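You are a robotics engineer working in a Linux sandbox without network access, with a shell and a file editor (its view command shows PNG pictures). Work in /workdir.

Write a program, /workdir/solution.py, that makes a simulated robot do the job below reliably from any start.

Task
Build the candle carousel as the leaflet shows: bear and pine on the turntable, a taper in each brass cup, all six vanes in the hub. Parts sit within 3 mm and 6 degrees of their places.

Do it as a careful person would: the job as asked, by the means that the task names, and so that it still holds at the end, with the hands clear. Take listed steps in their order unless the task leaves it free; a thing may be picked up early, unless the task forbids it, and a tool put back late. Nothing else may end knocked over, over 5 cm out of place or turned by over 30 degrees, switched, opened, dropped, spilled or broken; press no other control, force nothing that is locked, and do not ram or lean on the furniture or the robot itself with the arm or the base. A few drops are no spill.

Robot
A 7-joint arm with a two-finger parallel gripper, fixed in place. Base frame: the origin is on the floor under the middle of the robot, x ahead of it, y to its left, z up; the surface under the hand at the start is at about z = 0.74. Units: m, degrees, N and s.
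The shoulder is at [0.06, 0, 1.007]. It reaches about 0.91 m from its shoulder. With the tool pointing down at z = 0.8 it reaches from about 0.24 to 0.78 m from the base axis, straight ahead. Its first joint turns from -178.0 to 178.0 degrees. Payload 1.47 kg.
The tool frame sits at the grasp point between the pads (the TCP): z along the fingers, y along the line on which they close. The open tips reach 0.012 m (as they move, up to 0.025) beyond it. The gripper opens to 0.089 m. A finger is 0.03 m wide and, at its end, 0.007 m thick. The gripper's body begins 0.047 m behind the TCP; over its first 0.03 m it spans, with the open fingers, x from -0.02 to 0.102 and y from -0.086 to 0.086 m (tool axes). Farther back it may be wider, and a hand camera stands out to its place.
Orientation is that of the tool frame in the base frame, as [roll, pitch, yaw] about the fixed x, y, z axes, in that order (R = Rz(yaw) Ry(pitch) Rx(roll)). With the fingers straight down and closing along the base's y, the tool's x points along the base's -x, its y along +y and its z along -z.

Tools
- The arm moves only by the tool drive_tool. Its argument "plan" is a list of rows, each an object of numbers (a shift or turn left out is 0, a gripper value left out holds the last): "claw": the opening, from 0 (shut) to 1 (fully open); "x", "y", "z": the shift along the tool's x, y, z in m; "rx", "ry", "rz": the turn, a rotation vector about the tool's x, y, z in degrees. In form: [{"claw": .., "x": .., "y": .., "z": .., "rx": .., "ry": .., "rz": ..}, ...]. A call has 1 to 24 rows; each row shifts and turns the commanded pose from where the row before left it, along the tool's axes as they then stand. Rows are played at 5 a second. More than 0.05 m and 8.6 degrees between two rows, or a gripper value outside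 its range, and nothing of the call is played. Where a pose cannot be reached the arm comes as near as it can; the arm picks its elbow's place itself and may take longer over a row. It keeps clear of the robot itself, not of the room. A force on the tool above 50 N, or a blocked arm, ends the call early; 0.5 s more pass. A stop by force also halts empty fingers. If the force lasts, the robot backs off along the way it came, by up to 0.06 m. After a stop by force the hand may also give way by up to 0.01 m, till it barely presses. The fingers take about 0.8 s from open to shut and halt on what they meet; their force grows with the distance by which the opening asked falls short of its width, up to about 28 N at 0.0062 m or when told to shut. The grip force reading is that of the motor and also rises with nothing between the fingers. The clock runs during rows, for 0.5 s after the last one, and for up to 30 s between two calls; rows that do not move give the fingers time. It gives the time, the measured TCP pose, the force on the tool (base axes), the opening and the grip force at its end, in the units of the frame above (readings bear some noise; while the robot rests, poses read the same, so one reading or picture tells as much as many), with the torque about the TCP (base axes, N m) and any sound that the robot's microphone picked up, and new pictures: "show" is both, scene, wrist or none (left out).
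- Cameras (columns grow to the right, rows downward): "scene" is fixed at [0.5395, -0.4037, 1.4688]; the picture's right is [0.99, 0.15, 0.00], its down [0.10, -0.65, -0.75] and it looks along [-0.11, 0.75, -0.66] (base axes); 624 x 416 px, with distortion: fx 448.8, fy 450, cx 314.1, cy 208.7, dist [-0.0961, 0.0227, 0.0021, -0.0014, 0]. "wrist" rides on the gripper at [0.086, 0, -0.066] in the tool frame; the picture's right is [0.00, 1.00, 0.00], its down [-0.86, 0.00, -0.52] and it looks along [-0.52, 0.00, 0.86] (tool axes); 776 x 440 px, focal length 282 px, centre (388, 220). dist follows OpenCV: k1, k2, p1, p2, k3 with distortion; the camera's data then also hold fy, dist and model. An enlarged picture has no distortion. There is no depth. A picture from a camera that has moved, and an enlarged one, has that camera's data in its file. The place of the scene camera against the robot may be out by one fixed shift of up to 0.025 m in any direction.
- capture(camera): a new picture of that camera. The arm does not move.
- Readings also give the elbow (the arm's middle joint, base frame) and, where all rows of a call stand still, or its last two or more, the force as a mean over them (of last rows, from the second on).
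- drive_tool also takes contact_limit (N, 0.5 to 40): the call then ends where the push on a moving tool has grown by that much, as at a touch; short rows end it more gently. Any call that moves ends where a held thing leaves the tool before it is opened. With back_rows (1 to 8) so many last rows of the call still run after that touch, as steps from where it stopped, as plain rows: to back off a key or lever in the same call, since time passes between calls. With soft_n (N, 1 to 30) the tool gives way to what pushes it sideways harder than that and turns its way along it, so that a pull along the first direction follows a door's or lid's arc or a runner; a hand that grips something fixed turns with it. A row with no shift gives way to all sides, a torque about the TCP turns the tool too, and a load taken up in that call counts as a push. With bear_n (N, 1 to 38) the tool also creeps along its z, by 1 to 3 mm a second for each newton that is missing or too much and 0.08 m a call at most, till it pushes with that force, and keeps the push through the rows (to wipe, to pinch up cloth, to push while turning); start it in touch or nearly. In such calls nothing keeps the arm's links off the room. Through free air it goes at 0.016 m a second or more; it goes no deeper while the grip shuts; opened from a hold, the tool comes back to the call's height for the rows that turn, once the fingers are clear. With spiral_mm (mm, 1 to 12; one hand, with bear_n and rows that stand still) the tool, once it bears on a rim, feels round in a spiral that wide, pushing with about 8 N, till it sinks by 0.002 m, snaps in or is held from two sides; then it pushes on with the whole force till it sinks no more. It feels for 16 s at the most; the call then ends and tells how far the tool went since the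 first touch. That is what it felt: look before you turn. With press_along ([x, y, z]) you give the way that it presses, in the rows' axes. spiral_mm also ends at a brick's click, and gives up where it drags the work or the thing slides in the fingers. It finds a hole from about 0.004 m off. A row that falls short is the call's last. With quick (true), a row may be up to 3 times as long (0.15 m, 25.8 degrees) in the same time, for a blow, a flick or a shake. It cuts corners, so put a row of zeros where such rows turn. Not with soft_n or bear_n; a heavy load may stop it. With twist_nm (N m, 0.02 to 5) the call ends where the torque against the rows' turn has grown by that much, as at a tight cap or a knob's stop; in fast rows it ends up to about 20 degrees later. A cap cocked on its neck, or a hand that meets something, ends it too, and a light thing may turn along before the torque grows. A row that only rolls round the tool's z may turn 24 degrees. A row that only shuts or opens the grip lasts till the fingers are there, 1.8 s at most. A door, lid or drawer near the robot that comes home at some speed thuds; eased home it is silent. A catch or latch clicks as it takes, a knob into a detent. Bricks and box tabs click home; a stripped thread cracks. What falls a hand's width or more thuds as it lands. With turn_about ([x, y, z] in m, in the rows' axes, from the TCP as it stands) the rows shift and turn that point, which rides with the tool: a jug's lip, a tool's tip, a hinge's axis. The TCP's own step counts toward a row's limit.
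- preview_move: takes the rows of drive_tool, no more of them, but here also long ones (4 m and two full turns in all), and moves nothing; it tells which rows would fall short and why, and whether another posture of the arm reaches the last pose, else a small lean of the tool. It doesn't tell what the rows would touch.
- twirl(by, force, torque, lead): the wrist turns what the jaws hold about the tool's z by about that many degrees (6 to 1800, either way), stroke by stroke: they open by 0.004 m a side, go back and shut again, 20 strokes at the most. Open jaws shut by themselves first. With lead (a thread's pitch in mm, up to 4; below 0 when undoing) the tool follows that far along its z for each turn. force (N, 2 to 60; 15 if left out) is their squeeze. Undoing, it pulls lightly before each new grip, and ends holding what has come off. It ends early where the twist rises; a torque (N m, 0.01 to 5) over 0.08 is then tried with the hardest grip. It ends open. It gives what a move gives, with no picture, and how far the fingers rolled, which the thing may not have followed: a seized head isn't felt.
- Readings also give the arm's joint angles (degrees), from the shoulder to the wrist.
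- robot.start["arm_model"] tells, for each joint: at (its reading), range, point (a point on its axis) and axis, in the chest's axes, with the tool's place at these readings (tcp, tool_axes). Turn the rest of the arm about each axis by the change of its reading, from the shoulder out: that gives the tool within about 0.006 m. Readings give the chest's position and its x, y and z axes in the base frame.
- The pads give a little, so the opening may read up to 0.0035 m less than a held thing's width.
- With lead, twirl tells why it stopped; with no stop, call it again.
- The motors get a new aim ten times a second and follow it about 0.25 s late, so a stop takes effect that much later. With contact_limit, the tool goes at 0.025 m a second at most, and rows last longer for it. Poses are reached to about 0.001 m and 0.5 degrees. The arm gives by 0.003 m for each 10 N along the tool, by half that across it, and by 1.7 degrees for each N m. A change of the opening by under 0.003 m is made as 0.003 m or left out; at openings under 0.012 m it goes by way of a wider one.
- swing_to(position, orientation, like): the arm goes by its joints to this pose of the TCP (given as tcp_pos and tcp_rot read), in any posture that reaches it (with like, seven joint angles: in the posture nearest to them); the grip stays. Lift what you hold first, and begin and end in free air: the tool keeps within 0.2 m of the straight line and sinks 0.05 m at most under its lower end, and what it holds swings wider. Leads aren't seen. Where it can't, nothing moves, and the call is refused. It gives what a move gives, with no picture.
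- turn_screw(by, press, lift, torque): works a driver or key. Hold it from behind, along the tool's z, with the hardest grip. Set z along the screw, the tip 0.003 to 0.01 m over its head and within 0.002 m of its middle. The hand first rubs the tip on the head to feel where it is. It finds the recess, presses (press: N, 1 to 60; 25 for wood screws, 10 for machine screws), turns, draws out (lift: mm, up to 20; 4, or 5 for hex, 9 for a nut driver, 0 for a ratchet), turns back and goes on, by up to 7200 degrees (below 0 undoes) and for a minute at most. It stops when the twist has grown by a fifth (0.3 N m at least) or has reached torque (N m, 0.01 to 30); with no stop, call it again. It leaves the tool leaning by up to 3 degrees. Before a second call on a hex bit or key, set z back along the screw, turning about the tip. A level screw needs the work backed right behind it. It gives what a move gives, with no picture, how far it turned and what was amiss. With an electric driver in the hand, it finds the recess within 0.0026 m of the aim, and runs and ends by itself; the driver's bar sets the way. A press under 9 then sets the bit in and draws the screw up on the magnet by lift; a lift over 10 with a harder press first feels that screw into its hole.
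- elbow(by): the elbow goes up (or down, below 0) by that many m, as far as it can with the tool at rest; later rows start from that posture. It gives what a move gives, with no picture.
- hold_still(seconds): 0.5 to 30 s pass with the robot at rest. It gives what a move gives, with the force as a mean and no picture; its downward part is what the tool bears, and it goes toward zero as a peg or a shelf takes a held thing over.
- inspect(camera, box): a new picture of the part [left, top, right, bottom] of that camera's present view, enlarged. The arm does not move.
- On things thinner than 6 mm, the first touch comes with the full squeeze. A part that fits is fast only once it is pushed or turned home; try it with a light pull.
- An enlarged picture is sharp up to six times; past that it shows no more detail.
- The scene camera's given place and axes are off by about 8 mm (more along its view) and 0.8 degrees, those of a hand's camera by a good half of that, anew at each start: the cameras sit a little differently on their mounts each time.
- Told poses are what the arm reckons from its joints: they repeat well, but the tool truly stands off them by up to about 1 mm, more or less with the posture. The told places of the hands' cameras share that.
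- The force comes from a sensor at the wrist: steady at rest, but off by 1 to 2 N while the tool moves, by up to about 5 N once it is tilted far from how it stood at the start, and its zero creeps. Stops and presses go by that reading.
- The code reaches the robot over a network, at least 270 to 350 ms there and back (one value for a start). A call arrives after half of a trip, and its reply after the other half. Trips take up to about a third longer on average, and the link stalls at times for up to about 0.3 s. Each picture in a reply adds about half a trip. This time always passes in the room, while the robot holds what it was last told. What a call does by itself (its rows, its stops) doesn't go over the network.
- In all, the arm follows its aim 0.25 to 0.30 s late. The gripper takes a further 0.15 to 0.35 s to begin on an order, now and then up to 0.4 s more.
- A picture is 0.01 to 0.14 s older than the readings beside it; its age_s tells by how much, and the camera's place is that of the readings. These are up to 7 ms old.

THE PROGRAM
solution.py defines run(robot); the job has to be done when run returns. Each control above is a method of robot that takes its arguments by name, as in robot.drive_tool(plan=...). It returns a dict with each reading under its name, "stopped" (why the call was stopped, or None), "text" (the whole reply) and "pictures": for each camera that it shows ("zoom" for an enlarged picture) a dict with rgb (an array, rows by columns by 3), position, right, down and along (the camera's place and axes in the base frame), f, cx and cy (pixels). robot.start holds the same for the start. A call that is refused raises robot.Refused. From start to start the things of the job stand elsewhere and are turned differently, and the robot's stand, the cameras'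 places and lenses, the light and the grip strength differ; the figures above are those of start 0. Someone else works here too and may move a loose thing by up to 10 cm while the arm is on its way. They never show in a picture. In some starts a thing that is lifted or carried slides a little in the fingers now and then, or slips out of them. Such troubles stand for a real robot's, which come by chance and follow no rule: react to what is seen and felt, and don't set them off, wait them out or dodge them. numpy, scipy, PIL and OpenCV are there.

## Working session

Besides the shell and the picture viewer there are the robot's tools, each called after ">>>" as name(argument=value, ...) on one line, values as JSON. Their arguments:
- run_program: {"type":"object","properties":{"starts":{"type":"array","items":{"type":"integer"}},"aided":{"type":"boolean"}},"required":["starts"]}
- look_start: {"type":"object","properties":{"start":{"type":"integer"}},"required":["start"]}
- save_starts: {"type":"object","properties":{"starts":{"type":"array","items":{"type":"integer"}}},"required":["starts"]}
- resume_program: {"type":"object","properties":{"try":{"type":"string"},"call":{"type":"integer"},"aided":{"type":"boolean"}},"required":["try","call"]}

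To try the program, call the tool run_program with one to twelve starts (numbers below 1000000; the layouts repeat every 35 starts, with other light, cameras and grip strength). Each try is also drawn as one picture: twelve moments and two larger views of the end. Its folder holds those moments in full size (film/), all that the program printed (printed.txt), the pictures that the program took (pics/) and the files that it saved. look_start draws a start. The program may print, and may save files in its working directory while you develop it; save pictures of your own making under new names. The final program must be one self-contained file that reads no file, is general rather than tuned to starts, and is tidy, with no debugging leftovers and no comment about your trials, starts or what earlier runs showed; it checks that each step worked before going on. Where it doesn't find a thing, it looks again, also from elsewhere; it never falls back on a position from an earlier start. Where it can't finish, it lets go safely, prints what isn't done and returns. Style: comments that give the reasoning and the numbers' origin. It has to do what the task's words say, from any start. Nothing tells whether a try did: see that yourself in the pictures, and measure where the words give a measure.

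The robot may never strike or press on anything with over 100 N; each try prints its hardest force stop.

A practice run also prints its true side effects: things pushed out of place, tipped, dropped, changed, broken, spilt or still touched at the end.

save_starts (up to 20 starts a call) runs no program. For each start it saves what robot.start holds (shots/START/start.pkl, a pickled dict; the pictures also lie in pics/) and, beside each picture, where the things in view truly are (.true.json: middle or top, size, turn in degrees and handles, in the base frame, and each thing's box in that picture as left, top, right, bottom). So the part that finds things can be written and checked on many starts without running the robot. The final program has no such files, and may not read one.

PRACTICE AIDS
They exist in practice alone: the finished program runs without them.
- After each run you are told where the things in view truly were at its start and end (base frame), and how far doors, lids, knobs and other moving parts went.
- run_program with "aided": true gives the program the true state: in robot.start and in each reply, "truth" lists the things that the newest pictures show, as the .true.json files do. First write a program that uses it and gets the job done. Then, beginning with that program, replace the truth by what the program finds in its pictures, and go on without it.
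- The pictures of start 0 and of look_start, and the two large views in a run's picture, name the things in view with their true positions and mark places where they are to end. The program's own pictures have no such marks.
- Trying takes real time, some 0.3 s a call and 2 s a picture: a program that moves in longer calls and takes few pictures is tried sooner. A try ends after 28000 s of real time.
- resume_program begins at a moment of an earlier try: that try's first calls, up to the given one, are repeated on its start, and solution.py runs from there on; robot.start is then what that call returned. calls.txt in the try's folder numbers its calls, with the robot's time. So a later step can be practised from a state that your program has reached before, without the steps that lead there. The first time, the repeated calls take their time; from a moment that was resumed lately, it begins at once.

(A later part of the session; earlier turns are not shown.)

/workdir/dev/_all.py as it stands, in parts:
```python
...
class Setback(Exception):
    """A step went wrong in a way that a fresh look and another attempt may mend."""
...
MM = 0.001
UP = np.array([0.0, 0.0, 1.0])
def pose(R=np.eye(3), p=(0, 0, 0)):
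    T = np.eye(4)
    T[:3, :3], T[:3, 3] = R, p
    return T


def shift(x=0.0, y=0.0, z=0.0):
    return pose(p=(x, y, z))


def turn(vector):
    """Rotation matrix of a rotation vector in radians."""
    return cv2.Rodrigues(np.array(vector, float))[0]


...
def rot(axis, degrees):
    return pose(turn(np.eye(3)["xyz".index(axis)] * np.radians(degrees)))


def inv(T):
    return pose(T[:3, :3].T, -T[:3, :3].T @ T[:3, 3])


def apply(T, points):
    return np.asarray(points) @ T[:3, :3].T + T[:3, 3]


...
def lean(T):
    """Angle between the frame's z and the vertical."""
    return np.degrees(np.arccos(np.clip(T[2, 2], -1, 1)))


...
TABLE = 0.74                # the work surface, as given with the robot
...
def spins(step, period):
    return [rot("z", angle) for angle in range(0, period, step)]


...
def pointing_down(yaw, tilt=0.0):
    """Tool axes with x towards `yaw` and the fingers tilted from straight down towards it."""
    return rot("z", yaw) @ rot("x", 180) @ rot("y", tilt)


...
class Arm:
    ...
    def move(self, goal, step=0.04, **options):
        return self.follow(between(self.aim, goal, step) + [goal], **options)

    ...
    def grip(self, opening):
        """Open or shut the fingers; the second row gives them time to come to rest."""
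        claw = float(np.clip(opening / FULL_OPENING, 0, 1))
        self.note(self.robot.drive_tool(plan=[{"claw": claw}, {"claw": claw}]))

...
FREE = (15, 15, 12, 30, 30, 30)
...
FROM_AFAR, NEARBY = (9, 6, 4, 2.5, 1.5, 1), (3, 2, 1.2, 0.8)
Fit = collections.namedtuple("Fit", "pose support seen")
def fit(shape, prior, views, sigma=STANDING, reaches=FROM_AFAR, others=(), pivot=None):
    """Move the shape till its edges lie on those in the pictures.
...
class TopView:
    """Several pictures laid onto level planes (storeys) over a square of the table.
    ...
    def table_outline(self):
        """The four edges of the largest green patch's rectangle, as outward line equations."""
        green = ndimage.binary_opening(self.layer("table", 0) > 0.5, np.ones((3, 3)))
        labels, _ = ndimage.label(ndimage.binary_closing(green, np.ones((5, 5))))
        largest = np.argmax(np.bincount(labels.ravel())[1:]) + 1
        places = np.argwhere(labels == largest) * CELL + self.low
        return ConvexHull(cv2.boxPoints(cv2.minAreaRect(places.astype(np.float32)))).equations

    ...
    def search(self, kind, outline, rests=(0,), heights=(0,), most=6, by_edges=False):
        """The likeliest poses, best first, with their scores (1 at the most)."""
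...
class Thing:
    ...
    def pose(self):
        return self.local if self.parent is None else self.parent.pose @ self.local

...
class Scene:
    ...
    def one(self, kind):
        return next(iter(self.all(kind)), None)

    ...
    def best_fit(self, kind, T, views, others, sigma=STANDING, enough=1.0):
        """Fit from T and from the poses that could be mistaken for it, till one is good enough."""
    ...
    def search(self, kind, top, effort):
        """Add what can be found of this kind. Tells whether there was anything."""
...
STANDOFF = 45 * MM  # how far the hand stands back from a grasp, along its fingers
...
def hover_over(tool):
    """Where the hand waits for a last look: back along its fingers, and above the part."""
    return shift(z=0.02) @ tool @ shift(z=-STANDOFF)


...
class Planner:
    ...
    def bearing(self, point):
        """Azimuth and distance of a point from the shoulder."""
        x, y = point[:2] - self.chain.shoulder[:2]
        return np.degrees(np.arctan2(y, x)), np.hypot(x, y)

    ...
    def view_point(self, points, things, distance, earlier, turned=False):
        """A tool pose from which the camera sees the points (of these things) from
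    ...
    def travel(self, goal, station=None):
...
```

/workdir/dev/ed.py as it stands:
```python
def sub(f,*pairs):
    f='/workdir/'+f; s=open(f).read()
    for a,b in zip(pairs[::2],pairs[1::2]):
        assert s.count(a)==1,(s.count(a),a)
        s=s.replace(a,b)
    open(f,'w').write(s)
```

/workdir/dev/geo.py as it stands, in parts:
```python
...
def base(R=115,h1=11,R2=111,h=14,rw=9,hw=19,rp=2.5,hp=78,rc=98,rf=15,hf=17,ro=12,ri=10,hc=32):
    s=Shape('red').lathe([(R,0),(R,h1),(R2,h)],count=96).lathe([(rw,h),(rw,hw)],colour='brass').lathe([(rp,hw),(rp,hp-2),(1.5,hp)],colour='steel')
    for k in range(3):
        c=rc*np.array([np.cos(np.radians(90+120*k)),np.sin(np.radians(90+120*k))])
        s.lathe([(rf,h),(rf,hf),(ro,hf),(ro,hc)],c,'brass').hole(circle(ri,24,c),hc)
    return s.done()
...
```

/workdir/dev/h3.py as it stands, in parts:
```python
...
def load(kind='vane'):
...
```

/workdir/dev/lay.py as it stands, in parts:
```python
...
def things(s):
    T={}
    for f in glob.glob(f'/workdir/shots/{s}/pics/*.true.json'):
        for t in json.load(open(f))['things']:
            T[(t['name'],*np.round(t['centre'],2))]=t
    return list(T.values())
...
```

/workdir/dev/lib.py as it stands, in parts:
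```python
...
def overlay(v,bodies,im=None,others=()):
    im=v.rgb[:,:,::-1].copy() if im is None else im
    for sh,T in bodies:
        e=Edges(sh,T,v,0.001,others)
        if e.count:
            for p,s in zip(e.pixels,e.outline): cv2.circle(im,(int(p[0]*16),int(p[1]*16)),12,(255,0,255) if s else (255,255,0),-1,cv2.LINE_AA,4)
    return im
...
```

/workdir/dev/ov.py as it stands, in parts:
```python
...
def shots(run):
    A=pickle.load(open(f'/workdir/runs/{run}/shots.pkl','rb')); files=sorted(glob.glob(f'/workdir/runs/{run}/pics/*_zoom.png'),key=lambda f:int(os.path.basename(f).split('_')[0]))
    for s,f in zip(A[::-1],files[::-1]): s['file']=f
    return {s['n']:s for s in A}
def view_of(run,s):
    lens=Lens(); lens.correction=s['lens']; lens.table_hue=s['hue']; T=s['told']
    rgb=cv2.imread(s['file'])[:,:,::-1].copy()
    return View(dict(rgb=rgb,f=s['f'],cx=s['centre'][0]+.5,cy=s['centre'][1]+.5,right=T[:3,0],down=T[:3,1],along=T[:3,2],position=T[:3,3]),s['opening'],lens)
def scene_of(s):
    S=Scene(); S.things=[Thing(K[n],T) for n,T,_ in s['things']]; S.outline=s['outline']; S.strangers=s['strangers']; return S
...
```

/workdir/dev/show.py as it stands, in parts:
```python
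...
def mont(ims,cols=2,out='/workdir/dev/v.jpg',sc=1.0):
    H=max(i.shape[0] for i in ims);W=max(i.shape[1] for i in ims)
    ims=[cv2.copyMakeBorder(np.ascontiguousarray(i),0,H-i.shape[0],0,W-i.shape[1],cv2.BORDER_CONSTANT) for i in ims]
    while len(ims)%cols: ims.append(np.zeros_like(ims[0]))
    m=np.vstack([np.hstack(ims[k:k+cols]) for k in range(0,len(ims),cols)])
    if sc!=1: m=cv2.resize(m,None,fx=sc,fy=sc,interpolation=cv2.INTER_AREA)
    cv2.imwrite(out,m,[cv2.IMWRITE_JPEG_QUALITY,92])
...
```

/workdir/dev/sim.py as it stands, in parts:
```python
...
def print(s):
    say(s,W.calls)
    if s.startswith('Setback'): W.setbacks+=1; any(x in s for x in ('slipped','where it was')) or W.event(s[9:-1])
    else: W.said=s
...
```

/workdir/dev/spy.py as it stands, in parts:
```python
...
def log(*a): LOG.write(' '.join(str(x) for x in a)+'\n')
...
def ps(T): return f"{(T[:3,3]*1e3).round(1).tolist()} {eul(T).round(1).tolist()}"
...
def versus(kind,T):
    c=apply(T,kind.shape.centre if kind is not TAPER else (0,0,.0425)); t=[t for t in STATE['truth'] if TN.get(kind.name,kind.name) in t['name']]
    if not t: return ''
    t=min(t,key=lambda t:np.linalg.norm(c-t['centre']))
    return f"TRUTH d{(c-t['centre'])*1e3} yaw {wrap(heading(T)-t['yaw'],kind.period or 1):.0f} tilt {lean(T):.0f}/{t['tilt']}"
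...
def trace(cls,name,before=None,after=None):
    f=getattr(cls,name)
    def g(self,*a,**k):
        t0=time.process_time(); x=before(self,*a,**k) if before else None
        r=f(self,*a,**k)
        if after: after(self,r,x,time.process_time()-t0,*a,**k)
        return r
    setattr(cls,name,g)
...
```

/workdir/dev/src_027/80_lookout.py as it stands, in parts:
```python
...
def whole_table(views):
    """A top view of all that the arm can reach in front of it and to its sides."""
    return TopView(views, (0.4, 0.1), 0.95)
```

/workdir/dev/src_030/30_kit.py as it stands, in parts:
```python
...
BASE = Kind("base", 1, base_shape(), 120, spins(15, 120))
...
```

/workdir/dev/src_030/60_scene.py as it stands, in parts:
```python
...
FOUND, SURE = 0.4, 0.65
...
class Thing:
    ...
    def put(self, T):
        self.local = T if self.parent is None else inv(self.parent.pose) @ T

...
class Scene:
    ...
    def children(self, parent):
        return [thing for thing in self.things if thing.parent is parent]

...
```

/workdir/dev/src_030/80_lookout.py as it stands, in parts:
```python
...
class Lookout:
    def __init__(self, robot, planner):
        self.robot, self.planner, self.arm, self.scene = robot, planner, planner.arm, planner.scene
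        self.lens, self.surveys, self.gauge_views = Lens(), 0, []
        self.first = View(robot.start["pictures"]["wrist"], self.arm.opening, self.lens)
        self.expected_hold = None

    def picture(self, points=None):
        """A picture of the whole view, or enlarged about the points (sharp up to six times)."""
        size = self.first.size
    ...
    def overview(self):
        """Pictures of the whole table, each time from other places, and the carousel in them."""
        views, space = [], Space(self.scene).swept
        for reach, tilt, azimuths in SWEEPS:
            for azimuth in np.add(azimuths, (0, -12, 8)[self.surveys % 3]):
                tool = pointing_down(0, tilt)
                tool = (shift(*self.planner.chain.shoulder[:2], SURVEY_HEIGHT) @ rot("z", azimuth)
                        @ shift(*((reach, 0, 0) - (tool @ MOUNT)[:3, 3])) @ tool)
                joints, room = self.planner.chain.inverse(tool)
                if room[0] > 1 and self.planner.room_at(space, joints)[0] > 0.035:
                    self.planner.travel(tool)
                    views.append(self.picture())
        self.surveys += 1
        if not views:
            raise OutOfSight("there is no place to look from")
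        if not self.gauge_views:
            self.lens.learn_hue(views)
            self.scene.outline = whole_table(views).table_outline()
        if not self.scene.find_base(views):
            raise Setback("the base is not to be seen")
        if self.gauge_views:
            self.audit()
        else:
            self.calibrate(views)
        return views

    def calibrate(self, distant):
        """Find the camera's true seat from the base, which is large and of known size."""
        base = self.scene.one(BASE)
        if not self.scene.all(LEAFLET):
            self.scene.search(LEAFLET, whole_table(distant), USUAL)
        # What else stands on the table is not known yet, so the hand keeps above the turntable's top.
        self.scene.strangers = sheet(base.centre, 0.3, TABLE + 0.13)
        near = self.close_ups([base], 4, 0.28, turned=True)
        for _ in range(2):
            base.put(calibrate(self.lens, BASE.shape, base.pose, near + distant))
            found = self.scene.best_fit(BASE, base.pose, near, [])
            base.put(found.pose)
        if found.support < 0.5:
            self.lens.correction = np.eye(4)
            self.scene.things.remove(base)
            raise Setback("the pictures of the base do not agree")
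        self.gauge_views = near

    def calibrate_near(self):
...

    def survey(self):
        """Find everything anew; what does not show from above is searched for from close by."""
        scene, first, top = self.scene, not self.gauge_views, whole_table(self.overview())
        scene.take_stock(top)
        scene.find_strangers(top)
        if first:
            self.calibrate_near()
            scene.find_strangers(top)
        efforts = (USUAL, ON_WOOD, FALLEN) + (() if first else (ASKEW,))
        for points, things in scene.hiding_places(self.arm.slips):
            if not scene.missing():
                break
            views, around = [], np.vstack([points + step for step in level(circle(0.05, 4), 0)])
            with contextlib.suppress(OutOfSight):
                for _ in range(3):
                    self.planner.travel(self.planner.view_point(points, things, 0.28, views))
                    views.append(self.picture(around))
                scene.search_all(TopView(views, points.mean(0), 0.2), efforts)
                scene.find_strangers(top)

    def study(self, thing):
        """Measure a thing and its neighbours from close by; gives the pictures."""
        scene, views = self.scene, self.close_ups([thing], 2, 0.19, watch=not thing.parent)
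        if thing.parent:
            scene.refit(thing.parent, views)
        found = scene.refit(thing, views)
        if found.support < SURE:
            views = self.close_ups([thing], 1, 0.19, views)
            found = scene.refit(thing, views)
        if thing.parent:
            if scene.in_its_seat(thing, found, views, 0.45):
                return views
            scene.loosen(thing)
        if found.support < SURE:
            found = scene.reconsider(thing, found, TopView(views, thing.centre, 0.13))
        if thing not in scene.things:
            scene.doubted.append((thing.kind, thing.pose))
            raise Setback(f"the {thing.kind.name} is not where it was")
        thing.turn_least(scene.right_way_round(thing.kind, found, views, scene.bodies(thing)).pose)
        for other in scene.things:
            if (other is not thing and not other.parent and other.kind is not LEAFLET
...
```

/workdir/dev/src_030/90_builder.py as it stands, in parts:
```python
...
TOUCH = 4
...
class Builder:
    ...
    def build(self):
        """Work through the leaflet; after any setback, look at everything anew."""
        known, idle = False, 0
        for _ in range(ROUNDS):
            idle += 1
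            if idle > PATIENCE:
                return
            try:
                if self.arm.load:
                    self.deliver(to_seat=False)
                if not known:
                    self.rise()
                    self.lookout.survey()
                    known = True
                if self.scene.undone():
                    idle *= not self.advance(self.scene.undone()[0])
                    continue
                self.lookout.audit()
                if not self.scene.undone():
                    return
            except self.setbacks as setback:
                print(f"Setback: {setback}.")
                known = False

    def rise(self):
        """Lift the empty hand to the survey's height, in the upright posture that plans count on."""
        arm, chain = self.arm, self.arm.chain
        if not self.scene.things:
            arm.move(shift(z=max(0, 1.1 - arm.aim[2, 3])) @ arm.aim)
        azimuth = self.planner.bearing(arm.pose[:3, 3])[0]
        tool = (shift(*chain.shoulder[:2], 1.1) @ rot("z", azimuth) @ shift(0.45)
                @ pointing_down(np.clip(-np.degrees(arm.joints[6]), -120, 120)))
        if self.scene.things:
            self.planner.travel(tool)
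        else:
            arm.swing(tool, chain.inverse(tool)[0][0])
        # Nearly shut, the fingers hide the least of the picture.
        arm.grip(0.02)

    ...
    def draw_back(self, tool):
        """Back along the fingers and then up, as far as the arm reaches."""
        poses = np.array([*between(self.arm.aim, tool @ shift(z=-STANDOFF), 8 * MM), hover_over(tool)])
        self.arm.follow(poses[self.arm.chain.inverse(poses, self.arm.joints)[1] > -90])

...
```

View /workdir/dev/v.jpg

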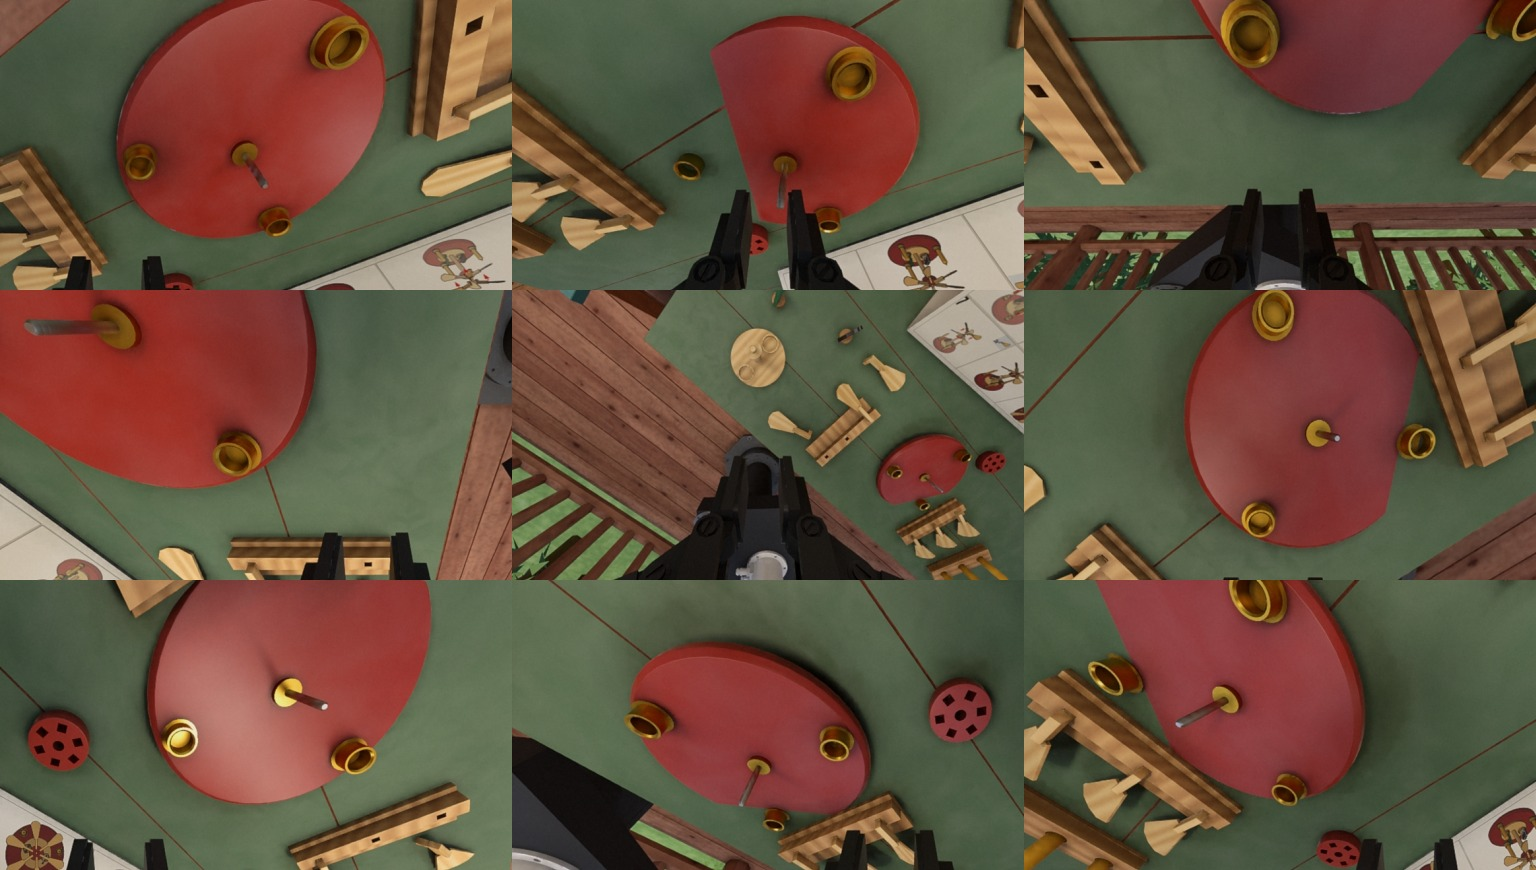

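```bash
cd /workdir && cat dev/resume.py; sed -n 40,50p runs/030_start386/calls.txt | cut -c1-110; sed -n '/def find_base/,/^    def [a-z_]*(self/p;/def best_fit/,/^    def [a-z_]*(self/p' src/60_scene.py; sed -n '/^class Edges/,/def gradient/p' src/50_vision.py; grep -n '^STANDING\|^FROM_AFAR\|^NEARBY\|^UNMOVED\|^IN_SEAT\|^LOOSE\|^[A-Z_, ]* = (' src/50_vision.py src/60_scene.py
```

```text
# ---- development only: begin in the middle of an earlier try, end once a pushed part is built in ----
class Done(Exception): pass
RS=dict(pushed=0)
trace(Planner,'push_start',after=lambda s,T,x,dt,part,st:log(f"  push_start {part.kind.name} {ps(part.pose)} stroke {st*1e3} tool {T is not None and ps(T)} {dt:.0f}s"))
trace(Builder,'push',lambda s,p,v:(RS.update(pushed=RS['pushed']+1),log('  PUSH',versus(p.kind,p.pose))),lambda s,r,x,dt,p,v:(s.lookout.picture(p.corners),log('  PUSHED',versus(p.kind,p.pose))))
def _adv(s,r,x,dt,k):
    if RS['pushed'] and r and k not in s.scene.undone() or RS['pushed']>4: raise Done()
trace(Builder,'advance',after=_adv)
_run2=run
def run(robot):
    old={'arm_model':{'at': [92.24, 2.82, 0.71, 105.92, -0.06, 71.29, -87.04], 'range': [[-175.0, 175.0], [-116.0, 118.0], [-175.0, 175.0], [-3.0, 181.0], [-175.0, 175.0], [-95.0, 178.0], [-175.0, 175.0]], 'point': [[0.06, 0.0, 0.0], [0.06, 0.0, 0.0], [0.0594, 0.0144, 0.2926], [0.0567, 0.0668, 0.2901], [0.0387, 0.4155, 0.2534], [0.0387, 0.4155, 0.2534], [0.0348, 0.4914, 0.1564]], 'axis': [[0.0, 0.0, 1.0], [-0.9992, -0.0391, 0.0], [-0.0019, 0.0491, 0.9988], [-0.9987, -0.0515, 0.0006], [-0.049, 0.9457, -0.3212], [-0.9987, -0.0519, -0.0004], [0.0004, -0.0005, -1.0]], 'slides': [False, False, False, False, False, False, False], 'tcp': [0.0349, 0.4913, 0.0066], 'tool_axes': [[-1.0, -0.0002, -0.0004], [-0.0002, 1.0,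 -0.0005], [0.0004, -0.0005, -1.0]]}}
    class R:
        Refused=robot.Refused
        start={'arm_model':old['arm_model'],**robot.hold_still(seconds=0.5),'pictures':robot.capture(camera='wrist')['pictures']}
        def __getattr__(s,n): return getattr(robot,n)
    _run2(R())
40 95.3 s inspect
41 96.7 s swing_to
42 99.2 s swing_to
43 99.5 s inspect
44 101.8 s swing_to
45 103.1 s drive_tool
46 105.7 s swing_to
47 106.0 s inspect
48 108.0 s swing_to
49 108.3 s inspect
50 111.0 s swing_to
    def best_fit(self, kind, T, views, others, sigma=STANDING, enough=1.0):
        """Fit from T and from the poses that could be mistaken for it, till one is good enough."""
        views, best = telling_views(views, kind.shape, T), Fit(T, 0.0, 0.0)
        for doubt in kind.doubts:
            best = max(best, fit(kind.shape, T @ doubt, views, sigma, others=others), key=merit)
            if best.support > (min(enough, 0.75) if kind is VANE else enough):
                break
        return self.right_way_round(kind, best, views, others)

    def right_way_round(self, kind, found, views, others):
    def find_base(self, views):
        """Nothing else is as large and red, so its colour finds it. Under its vanes it may look less
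        red than a mug does, but by then it is known, and not moved far. Tells whether it was found."""
        base = self.one(BASE)
        top = TopView(views, base.centre, 0.3) if base else whole_table(views)
        guesses = [T for _, T in top.search(BASE, self.outline, most=4)]
        if base is None:
            # The camera's seat is not known yet, which spoils the fit; the best one has to do.
            fits = [self.best_fit(BASE, T, views, []) for T in guesses]
            if fits:
                self.things.append(Thing(BASE, max(fits, key=merit).pose))
            return bool(fits)

        def riders_at(T):
            return [(rider.kind.shape, shift(*(T - base.pose)[:3, 3]) @ rider.pose)
                    for rider in self.family(base)[1:]]

        found = max((self.best_fit(BASE, T, views, riders_at(T)) for T in [base.pose, *guesses]), key=merit)
        # It has a long outline, of which other red things bear out a tenth at the most.
        if merit(found) < FOUND / 2:
            return False
        base.put(shift(*(found.pose - base.pose)[:3, 3]) @ base.pose)
        self.refit(base, views)
        return True

    def take_stock(self, top):
class Edges:
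    """Points along a shape's visible edges in one view, each matched to an edge in the picture.

    offset is how far (m, at the point's depth) the picture's edge lies along the normal.
    """

    def __init__(self, shape, T, view, reach, others=(), most=260):
        self.view = view
        self.sample(shape, T, others, most)
        self.count = len(self.points)
        if self.count:
            self.match(reach)

    def sample(self, shape, T, others, most):
        view, E = self.view, shape.edges
        eye = apply(inv(T), view.camera[:3, 3])
        sight = unit(eye - E[:, :3])
        facing = np.c_[(sight * E[:, 6:9]).sum(1), (sight * E[:, 9:12]).sum(1)]
        (a, depth), (b, far_depth) = (view.project(apply(T, E[:, k:k + 3])) for k in (0, 3))
        outline = (facing[:, 0] > 0) != (facing[:, 1] > 0)
        # A crease counts only where both its faces are some pixels wide.
        crease = (E[:, 14] == 0) & ((facing * E[:, 12:14]).min(1) * view.f > 3.5 * depth)
        framed = ((np.maximum(a, b) > 0) & (np.minimum(a, b) < view.size)).all(1)
        length = np.linalg.norm(b - a, axis=1) * ((outline | crease) & framed)
        ends = np.cumsum(length * (np.minimum(depth, far_depth) > 0.02))
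        spacing = max(3.0, ends[-1] / most)
        along = np.arange(spacing / 2, ends[-1], spacing)
        e = np.searchsorted(ends, along)
        own = E[e, 3:6] + (E[e, :3] - E[e, 3:6]) * ((ends[e] - along) / length[e])[:, None]
        points = apply(T, own)
        keep = view.shows(points) & ~shape.hides(own, eye)
        keep[keep] = ~view.hidden(points[keep], others)
        dark = keep & np.isin(E[e, 15], DARK)
        keep[dark] = ~view.beside_fingers(points[dark])
        e, self.points = e[keep], points[keep]
        self.pixels, self.depth = view.project(self.points)
        self.outline, self.colour = outline[e], E[e, 15].astype(int)
        normal = unit(b - a)[e][:, ::-1] * (1, -1)
        outward = view.project(apply(T, own[keep] + MM * (E[e, 6:9] + E[e, 9:12])))[0] - self.pixels
        self.normal = np.where((normal * outward).sum(1, keepdims=True) < 0, -normal, normal)
        self.share = keep.sum() / max(len(keep), 1)

    def match(self, reach):
        view, rows = self.view, np.arange(self.count)
        scale = self.depth / view.f
        reach = max(reach / np.median(scale), 2.0)
        step = max(0.5, reach / 10)
        ruler, image = np.arange(-16, 17) * step, view.blurred(max(step, 1.0))
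        profile = 0
        for aside in (-1.5, 0, 1.5):
            start = self.pixels + self.normal[:, ::-1] * (1, -1) * aside * max(step, 1.0)
            grid = (start[:, None] + self.normal[:, None] * ruler[:, None]).astype(np.float32)
            profile = profile + cv2.remap(image, grid[..., 0], grid[..., 1], cv2.INTER_CUBIC,
                                          borderMode=cv2.BORDER_REPLICATE) / 3
        slope = np.linalg.norm(profile[:, 4:-2] - profile[:, 2:-4], axis=2)
        before, middle, after = slope[:, :-2], slope[:, 1:-1], slope[:, 2:]
        contrast = middle / min(step, 1.0) / (profile[:, 4:-4].mean(2) + 30)
        strength = contrast ** 2 / (contrast ** 2 + 0.07 ** 2)
        # An outline is best where the part's colour ends; a crease has that colour on both sides.
        own = view.lens.likeness(profile, self.colour[:, None])
        inner, outer = (own[:, :-8] + own[:, 1:-7]) / 2, (own[:, 8:] + own[:, 7:-1]) / 2
        fitting = inner * np.where(self.outline[:, None], 1 - 0.6 * outer, 0.4 + 0.6 * outer)
        merit = ((middle > before) & (middle >= after)) * strength * (0.15 + fitting)
        merit *= np.exp(-0.5 * (ruler[4:-4] / (0.7 * reach)) ** 2)
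        best = merit.argmax(1)
        a, b, c = before[rows, best], middle[rows, best], after[rows, best]
        peak = np.clip(0.5 * (a - c) / np.minimum(a - 2 * b + c, -1e-6), -0.5, 0.5)
        self.offset = (ruler[4:-4][best] + peak * step) * scale
        self.quality = (merit.max(1) > 0) * strength[rows, best] * (0.3 + 0.7 * inner[rows, best])
        self.importance = np.where(self.outline, 1.0, 0.4)
        # What a view can be off by: the model's sizes, the camera's seat, a part of a pixel.
        self.noise = 0.15 * MM + 0.0015 * np.median(self.depth) + 0.3 * np.median(scale)

    def gradient(self):
src/50_vision.py:268:STANDING = (15, 15, 0.6, 0.15, 0.15, 25)
src/50_vision.py:269:ON_END = (15, 15, 5, 3, 3, 25)
src/50_vision.py:270:FREE = (15, 15, 12, 30, 30, 30)
src/50_vision.py:271:IN_SEAT = (2, 2, 2, 3, 3, 4)
src/50_vision.py:272:UNMOVED = (0.5, 0.5, 0.5, 0.3, 0.3, 0.3)
src/50_vision.py:274:FROM_AFAR, NEARBY = (9, 6, 4, 2.5, 1.5, 1), (3, 2, 1.2, 0.8)
src/60_scene.py:19:TOLERANCE, DROOP = (3 * MM, 6), (3 * MM, 14)
```

```bash
cd /workdir && cat > dev/u6.py <<'EOF'
from ov import *
run='030_start386'; A=shots(run); ns=sorted(A)
groups=[[n for n in ns if a<n<=b][-4:] for a,b in ((43,74),(74,105),(105,138),(138,169),(400,440))]
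ims=[]
for g in groups:
    s=A[g[-1]]; V=[view_of(run,A[n]) for n in g]; S=scene_of(s); base=S.one(BASE)
    flat=S.best_fit(BASE,base.pose,V,[]); print(g,'flat',round(flat.support,2),flat.pose[:3,3].round(3),[round(A[n]['f']) for n in g])
    for name,W in (('all',V),('last',V[-1:])):
        F=S.best_fit(BASE,flat.pose,W,[],FREE)
        for _ in range(2): F=fit(BASE.shape,F.pose,W,FREE)
        print('   ',name,round(F.support,2),(F.pose[:3,3]*1e3).round(),'lean',round(lean(F.pose),1),'pin',(apply(F.pose,(0,0,.07))*1e3).round())
    im=V[-1].rgb[:,:,::-1].copy(); overlay(V[-1],[(BASE.shape,F.pose)],im,[]); ims.append(cv2.resize(im,None,fx=.66,fy=.66))
mont(ims+ims[:1],3,'v.jpg')
EOF
dev/py u6.py; grep -n '^BASE' src/30_kit.py; sed -n '/^def base_shape/,/^$/p' src/30_kit.py
```

```text
[67, 69, 72, 74] flat 0.08 [0.5 0.3 0.7] [488, 440, 425, 440]
    all 0.09 [466. 303. 737.] lean 4.7 pin [472. 305. 806.]
    last 0.11 [473. 307. 740.] lean 5.7 pin [480. 306. 809.]
[98, 100, 103, 105] flat 0.08 [0.4 0.3 0.7] [481, 436, 421, 426]
    all 0.11 [423. 253. 728.] lean 7.4 pin [430. 259. 798.]
    last 0.13 [434. 246. 735.] lean 17.8 pin [449. 262. 801.]
[131, 133, 136, 138] flat 0.17 [0.4 0.2 0.7] [480, 435, 524, 517]
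    all 0.27 [395. 233. 726.] lean 10.4 pin [394. 220. 795.]
    last 0.67 [385. 234. 731.] lean 9.8 pin [383. 222. 800.]
[162, 164, 167, 169] flat 0.11 [0.4 0.2 0.7] [517, 421, 523, 435]
    all 0.33 [368. 257. 728.] lean 10.0 pin [366. 245. 797.]
    last 0.54 [367. 255. 731.] lean 9.6 pin [365. 243. 800.]
149:BASE = Kind("base", 1, base_shape(), 120, spins(15, 120))
def base_shape():
    shape = Shape("red").lathe([(115, 0), (115, 16), (110, 22)], count=96)
    shape.lathe([(11, 22), (11, 28)], colour="amber")
    return with_cups(shape.lathe([(3, 28), (3, 77), (1.5, 79)], colour="steel"))
Traceback (most recent call last):
  File "/workdir/dev/u6.py", line 7, in <module>
    flat=S.best_fit(BASE,base.pose,V,[]); print(g,'flat',round(flat.support,2),flat.pose[:3,3].round(3),[round(A[n]['f']) for n in g])
                         ^^^^^^^^^
AttributeError: 'NoneType' object has no attribute 'pose'
```

View /workdir/dev/v.jpg

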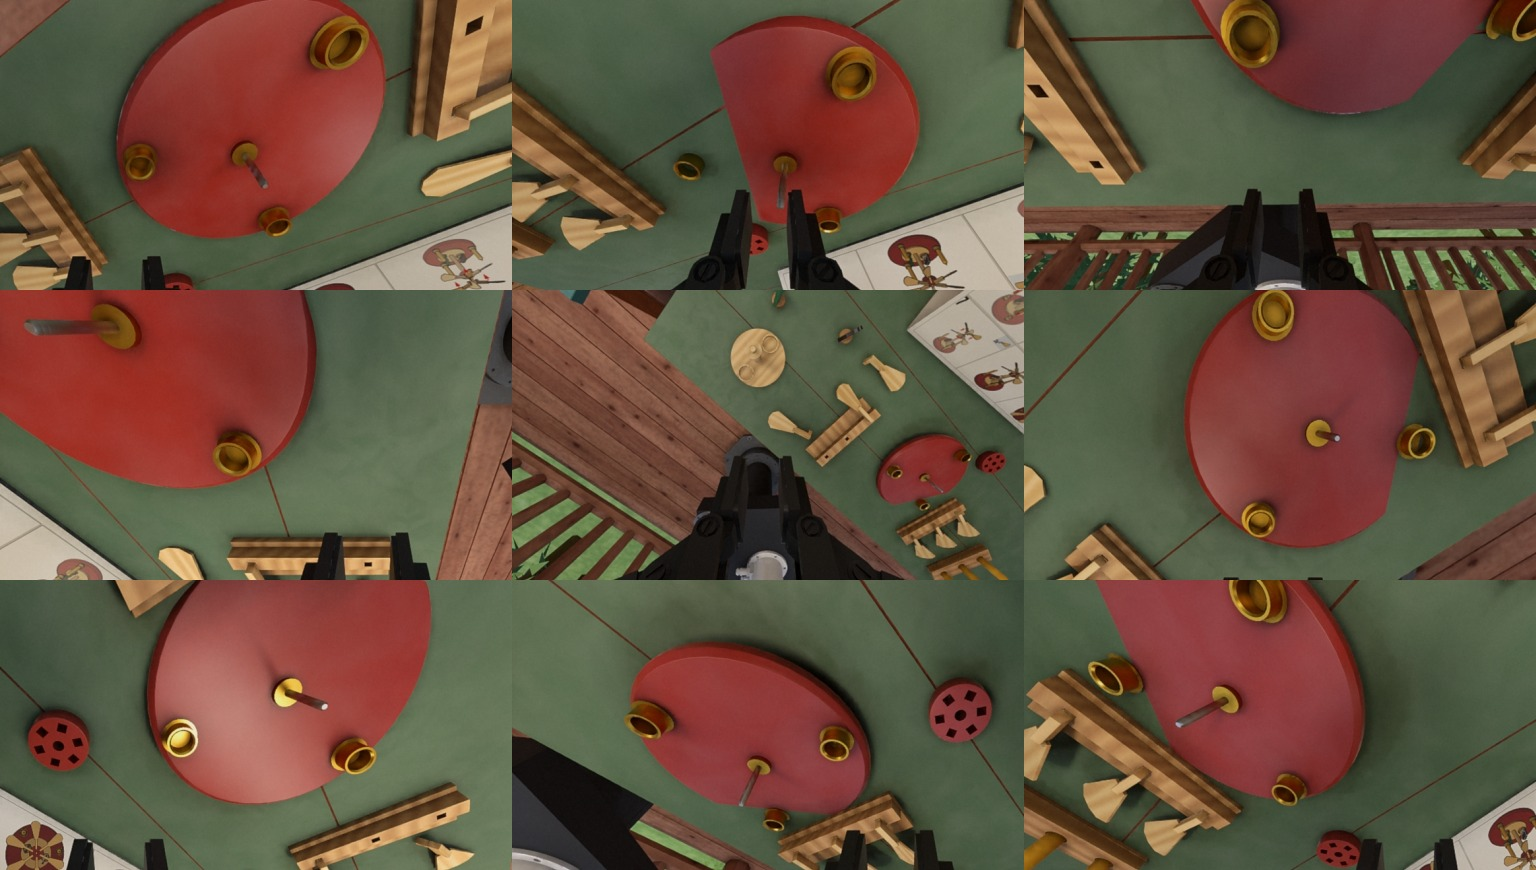

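```bash
cd /workdir && cat > dev/u7.py <<'EOF'
from ov import *
import time
def aslant(S,view,place):
    guesses=[T for _,T in TopView([view],place,0.3).search(BASE,S.outline,most=1)]
    fits=[fit(BASE.shape,shift(*T[:3,3])@side@rot('y',8)@inv(side)@spin,[view],FREE,(20,14,*FROM_AFAR)) for T in guesses for side in spins(90,360) for spin in spins(20,120)]
    best=max(fits,key=merit,default=Fit(np.eye(4),0,0))
    return fit(BASE.shape,best.pose,[view],FREE)
for run,pick in (('030_start386',lambda n:n in (32,67,69,72,74,98,100,103,105,131,136,162,169)),('030_start402',lambda n:26<n<33 or 66<n<72),('030_start387',lambda n:26<n<33)):
    A=shots(run)
    for n in filter(pick,sorted(A)):
        s=A[n]; S=scene_of(s)
        if not S.one(BASE): continue
        t=time.process_time(); F=aslant(S,view_of(run,s),S.one(BASE).centre)
        print(run[-3:],n,round(s['f']),round(F.support,2),(F.pose[:3,3]*1e3).round(),'lean',round(lean(F.pose),1),'pin',(apply(F.pose,(0,0,.07))*1e3).round(),round(time.process_time()-t,1),'s')
EOF
OMP_NUM_THREADS=1 dev/py u7.py
```

```text
386 32 435 0.69 [389. 317. 739.] lean 0.3 pin [389. 317. 809.] 0.9 s
386 67 488 0.71 [458. 279. 733.] lean 10.0 pin [458. 267. 802.] 0.9 s
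386 69 440 0.68 [456. 276. 732.] lean 9.8 pin [456. 264. 801.] 0.9 s
386 72 425 0.53 [451. 270. 733.] lean 9.8 pin [451. 258. 802.] 0.9 s
386 74 440 0.55 [449. 267. 733.] lean 9.9 pin [449. 255. 802.] 0.8 s
386 98 481 0.7 [416. 234. 732.] lean 10.1 pin [412. 222. 801.] 0.9 s
386 100 436 0.61 [413. 225. 731.] lean 9.5 pin [409. 214. 800.] 0.9 s
386 103 421 0.56 [401. 227. 731.] lean 10.3 pin [396. 215. 800.] 0.9 s
386 105 426 0.66 [400. 220. 732.] lean 9.7 pin [396. 209. 801.] 0.8 s
386 131 480 0.64 [397. 233. 733.] lean 10.1 pin [393. 221. 802.] 0.8 s
386 136 524 0.6 [386. 238. 731.] lean 10.3 pin [383. 226. 800.] 0.9 s
386 162 517 0.72 [370. 258. 732.] lean 10.2 pin [367. 245. 801.] 0.8 s
386 169 435 0.54 [367. 255. 731.] lean 9.6 pin [365. 243. 800.] 0.9 s
402 27 435 0.69 [320. 390. 743.] lean 0.0 pin [320. 390. 813.] 0.9 s
402 30 423 0.66 [321. 386. 743.] lean 0.1 pin [321. 386. 813.] 0.9 s
402 32 424 0.68 [323. 388. 743.] lean 0.1 pin [323. 388. 813.] 0.9 s
402 67 282 0.15 [617. 447. 743.] lean 7.6 pin [625. 442. 813.] 0.8 s
402 69 518 0.78 [274. 352. 740.] lean 0.1 pin [274. 352. 810.] 0.8 s
402 71 421 0.77 [274. 351. 740.] lean 0.1 pin [274. 351. 810.] 0.9 s
387 27 420 0.65 [347. 345. 744.] lean 0.0 pin [347. 345. 814.] 0.9 s
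387 30 435 0.65 [350. 347. 744.] lean 0.1 pin [350. 347. 814.] 0.8 s
387 32 436 0.66 [348. 348. 744.] lean 0.1 pin [348. 348. 814.] 0.8 s
```

```bash
cd /workdir && dev/py - <<'EOF'
from ed import sub
sub('src/60_scene.py',
'''    def take_stock(self, top):
''',
'''    def base_is_aslant(self, view):
        """Whether a whole view shows the base tilted; if so, its pose is taken from there."""
        base, wide = self.one(BASE), (20, 14, *FROM_AFAR)
        places = [T[:3, 3] for _, T in TopView([view], base.centre, 0.3).search(BASE, self.outline, most=1)]
        guesses = [shift(*place) @ side @ rot("y", 8) @ inv(side) @ spin
                   for place in places for side in spins(90, 360) for spin in spins(20, 120)]
        rough = max((fit(BASE.shape, T, [view], FREE, wide) for T in [base.pose, *guesses]), key=merit)
        found = fit(BASE.shape, rough.pose, [view], FREE)
        # One picture tells the tilt of so wide a disc to within a degree.
        aslant = found.support > FOUND and lean(found.pose) > 3
        if aslant:
            base.put(found.pose)
        return aslant

    def take_stock(self, top):
''')
sub('src/80_lookout.py',
'''        self.expected_hold = None

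    def picture''','''        self.expected_hold = None
        self.base_place = None  # where the base stood flat when the camera was measured against it

    def picture''',
'''            self.scene.outline = whole_table(views).table_outline()
''','''            self.scene.outline = whole_table(views).table_outline()
            # Till the camera has been measured against it, what was taken for the base is in doubt.
            self.scene.things = [thing for thing in self.scene.things if thing.kind is not BASE]
''',
'''            self.lens.correction = np.eye(4)
            self.scene.things.remove(base)
            raise Setback("the pictures of the base do not agree")
        self.gauge_views = near
''','''            self.lens.correction = np.eye(4)
            raise Setback("the pictures of the base do not agree")
        self.gauge_views, self.base_place = near, base.pose[:2, 3]
''')
sub('src/90_builder.py',
'''                    self.rise()
                    self.lookout.survey()
                    known = True
''','''                    self.survey()
                    known = True
''',
'''    def rise(self):
''','''    def survey(self):
        self.rise()
        try:
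            self.lookout.survey()
        except Setback:
            self.level_base()
            raise

    def level_base(self):
        """If the bare base has been left aslant, lift it by its pin and set it down flat."""
        arm, scene, base = self.arm, self.scene, self.scene.one(BASE)
        if base is None or scene.children(base):
            return
        self.planner.travel(self.planner.view_point(base.cloud, [base], 0.28, []))
        if not scene.base_is_aslant(self.lookout.picture()):
            return
        # The pads cover the upper 34 mm of the pin; wide open, they forgive a poor aim.
        upright, wide = shift(z=0.07) @ pointing_down(self.planner.bearing(base.centre)[0]), 0.05

        def on_pin():
            return pose(turn(np.cross(UP, base.pose[:3, 2])), base.pose[:3, 3]) @ upright

        arm.grip(wide)
        self.planner.travel(hover_over(on_pin()), on_pin())
        if not scene.base_is_aslant(self.lookout.picture()):
            return
        arm.move(on_pin() @ shift(z=-STANDOFF))
        if not arm.move(on_pin(), 5 * MM, contact_limit=TOUCH):
            arm.grip(0)
        if 3 * MM < arm.opening < 8 * MM:
            place = base.pose[:2, 3] if self.lookout.base_place is None else self.lookout.base_place
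            # Its weight counts as a push, so the limit is higher while it is carried.
            if not arm.move(shift(z=0.06) @ arm.aim, 5 * MM, contact_limit=5 * TOUCH):
                arm.move(shift(*place, TABLE + 0.05) @ upright, 5 * MM, contact_limit=TOUCH)
            arm.move(shift(z=-0.055) @ arm.aim, 2.5 * MM, contact_limit=TOUCH)
        arm.grip(wide)
        self.draw_back(arm.aim)

    def rise(self):
''')
EOF
sed -n '/    def one(/,/^$/p' src/60_scene.py; awk 'length>110{print FILENAME": "FNR}' src/*.py
cat > dev/resume2.py <<'EOF'


# ---- development only: begin in the middle of an earlier try, end once the turntable is on ----
class Done(BaseException): pass
trace(Scene,'base_is_aslant',after=lambda s,r,x,dt,v:log('  aslant',r,ps(s.one(BASE).pose),f'{dt:.1f}s',versus(BASE,s.one(BASE).pose)))
def _adv(s,r,x,dt,k):
    if r: raise Done()
trace(Builder,'advance',after=_adv)
_init=Lookout.__init__
def _i(s,*a): _init(s,*a); s.base_place=np.array([.392,.321])
Lookout.__init__=_i
_run2=run
def run(robot):
EOF
sed -n "/^    old=/,\$p" dev/resume.py | sed 's/^    _run2(R())/    try: _run2(R())\n    except Done: dump()/' >> dev/resume2.py; dev/build.sh dev/spy.py dev/resume2.py
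python3 - <<'EOF'
import pickle
for s in (0,1): m=pickle.load(open(f'/workdir/shots/{s}/start.pkl','rb')); print(m['arm_model']['point'][0],m['arm_model']['tcp'],m['chest position'])
EOF
```

```text
    def one(self, kind):
        return next(iter(self.all(kind)), None)

3025 solution.py
[0.06, 0.0, 0.0] [0.0349, 0.4913, 0.0066] [0.0001, -0.0, 1.0067]
[0.06, 0.0, 0.0] [0.3807, 0.3744, 0.0793] [-0.0, 0.0001, 1.0069]
```

>>> resume_program(try="030_start386", call=45, aided=true)

```text
start 386: the program ran to its end; ended at 336 s after 123 calls; force stops 0; side effects: none; picture: runs/031_start386/film.png
truly, at the start (base frame, m): carousel base middle [0.392, 0.321, 0.779], turned -41.0 degrees; carousel turntable middle [0.061, 0.612, 0.815], turned 46.0 degrees; fretwork bear middle [0.254, 0.652, 0.762], turned 26.0 degrees; fretwork pine middle [0.109, 0.723, 0.774], turned -123.0 degrees; beeswax taper middle [0.603, -0.023, 0.788], turned -59.0 degrees; beeswax taper middle [0.65, 0.005, 0.788], turned -59.0 degrees; beeswax taper middle [0.697, 0.034, 0.788], turned -59.0 degrees; vane hub middle [0.621, 0.343, 0.749], turned 137.0 degrees; carousel vane middle [0.132, 0.457, 0.747], turned 153.0 degrees; carousel vane middle [0.346, 0.573, 0.747], turned -35.0 degrees; carousel vane middle [0.277, 0.508, 0.763], turned 134.0 degrees; carousel vane middle [0.507, 0.086, 0.763], turned -53.0 degrees; carousel vane middle [0.559, 0.125, 0.763], turned -53.0 degrees; carousel vane middle [0.612, 0.163, 0.763], turned -53.0 degrees; vane holder middle [0.258, 0.434, 0.752], turned 134.0 degrees
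truly, at the end (base frame, m): carousel base middle [0.396, 0.323, 0.779], turned -71.0 degrees; carousel turntable middle [0.396, 0.323, 0.843], turned -48.0 degrees; fretwork bear middle [0.254, 0.652, 0.762], turned 26.0 degrees; fretwork pine middle [0.109, 0.723, 0.774], turned -123.0 degrees; beeswax taper middle [0.603, -0.023, 0.788], turned -59.0 degrees; beeswax taper middle [0.65, 0.005, 0.788], turned -59.0 degrees; beeswax taper middle [0.697, 0.034, 0.788], turned -59.0 degrees; vane hub middle [0.647, 0.345, 0.749], turned 138.0 degrees; carousel vane middle [0.132, 0.457, 0.747], turned 153.0 degrees; carousel vane middle [0.346, 0.573, 0.747], turned -35.0 degrees; carousel vane middle [0.277, 0.508, 0.763], turned 134.0 degrees; carousel vane middle [0.518, 0.073, 0.763], turned -52.0 degrees; carousel vane middle [0.569, 0.113, 0.763], turned -52.0 degrees; carousel vane middle [0.62, 0.153, 0.763], turned -52.0 degrees; vane holder middle [0.258, 0.434, 0.752], turned 134.0 degrees; vane holder middle [0.544, 0.144, 0.752], turned -52.0 degrees
```

```bash
cd /workdir; grep -n -A16 -m1 'aslant True' runs/031_start386/log.txt | sed -e 's/  */ /g' -e 's/, /,/g' -e 's/q\[[^]]*\]//' | cut -c1-150; grep 'PRINT\|calibrated\|built' runs/031_start386/log.txt | cut -c1-120
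```

```text
38: aslant True [438.3,256.6,732.4] [5.1,-8.5,53.7] 0.9s TRUTH d[-4.3 -2.1 0.3] yaw -1 tilt 10/10
39- #36 drive t165.4 n2 [0.5406,0.2739,0.9796] [-179.9,-9.9,156.6] w0.0504 F[-0.1,0.2,-0.2]  ''
40- #37 swing t167.7 n0 [0.4944,0.2618,0.9511] [-176.5,-7.6,94.8] w0.0504 F[0.0,-0.4,0.1]  ''
41- #38 swing t170.0 n0 [0.4361,0.2366,0.9136] [-172.4,-6.3,33.0] w0.0504 F[-0.2,0.0,-0.2]  ''
42- #39 swing t171.2 n0 [0.4364,0.2372,0.8656] [-172.3,-6.1,33.1] w0.0504 F[0.4,-0.3,-0.3]  ''
43- #40 inspect [0,0,776,440]
44- aslant True [436.0,254.6,732.5] [4.8,-9.0,51.0] 0.9s TRUTH d[-0.2 3.8 0.4] yaw -1 tilt 10/10
45- #41 drive t173.8 n2 [0.4327,0.2352,0.8455] [-172.6,-7.0,33.0] w0.0504 F[-0.1,-0.3,-0.3]  ''
46- #42 drive t176.7 n10 [0.4337,0.2431,0.8016] [-172.6,-7.0,33.0] w0.0504 F[0.1,0.0,-0.4]  ''
47- #43 drive t178.7 n2 [0.4342,0.2444,0.8026] [-174.2,-7.3,33.4] w0.0064 F[-0.7,0.9,2.0]  ''
48- #44 drive t182.2 n13 [0.4345,0.2423,0.8608] [-172.7,-6.9,33.0] w0.006 F[0.0,0.0,-7.0]  ''
49- #45 drive t186.9 n19 [0.3922,0.3214,0.8596] [-179.8,-0.2,33.6] w0.0056 F[0.2,-0.6,-7.3]  ''
50- #46 drive t192.6 n24 [0.3921,0.3213,0.8048] [-179.8,-0.1,33.6] w0.0056 F[0.2,-0.2,-6.7]  ''
51- #47 drive t194.4 n2 [0.3924,0.3219,0.8041] [-179.6,0.0,33.6] w0.0496 F[0.4,-0.2,0.0]  ''
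52- #48 drive t196.7 n7 [0.3921,0.3208,0.8698] [-179.6,0.0,33.6] w0.0496 F[-0.3,0.0,-0.4]  ''
53-PRINT Setback: the pictures of the base do not agree. t 196.7 call 48
54- #49 swing t198.5 n0 [0.3834,0.3125,1.1004] [-180.0,0.0,33.6] w0.0496 F[0.1,-0.3,-0.3]  ''
PRINT Setback: the pictures of the base do not agree. t 196.7 call 48
  calibrated [4.2, 0.9, 1.3] [-0.4, -0.2, -0.0] TRUTH d[-0.9 -0.1  0.1] yaw 0 tilt 0/0
  calibrated near [3.4, 0.9, 1.1] [-0.4, -0.1, 0.0]
  built 4s cpu
```

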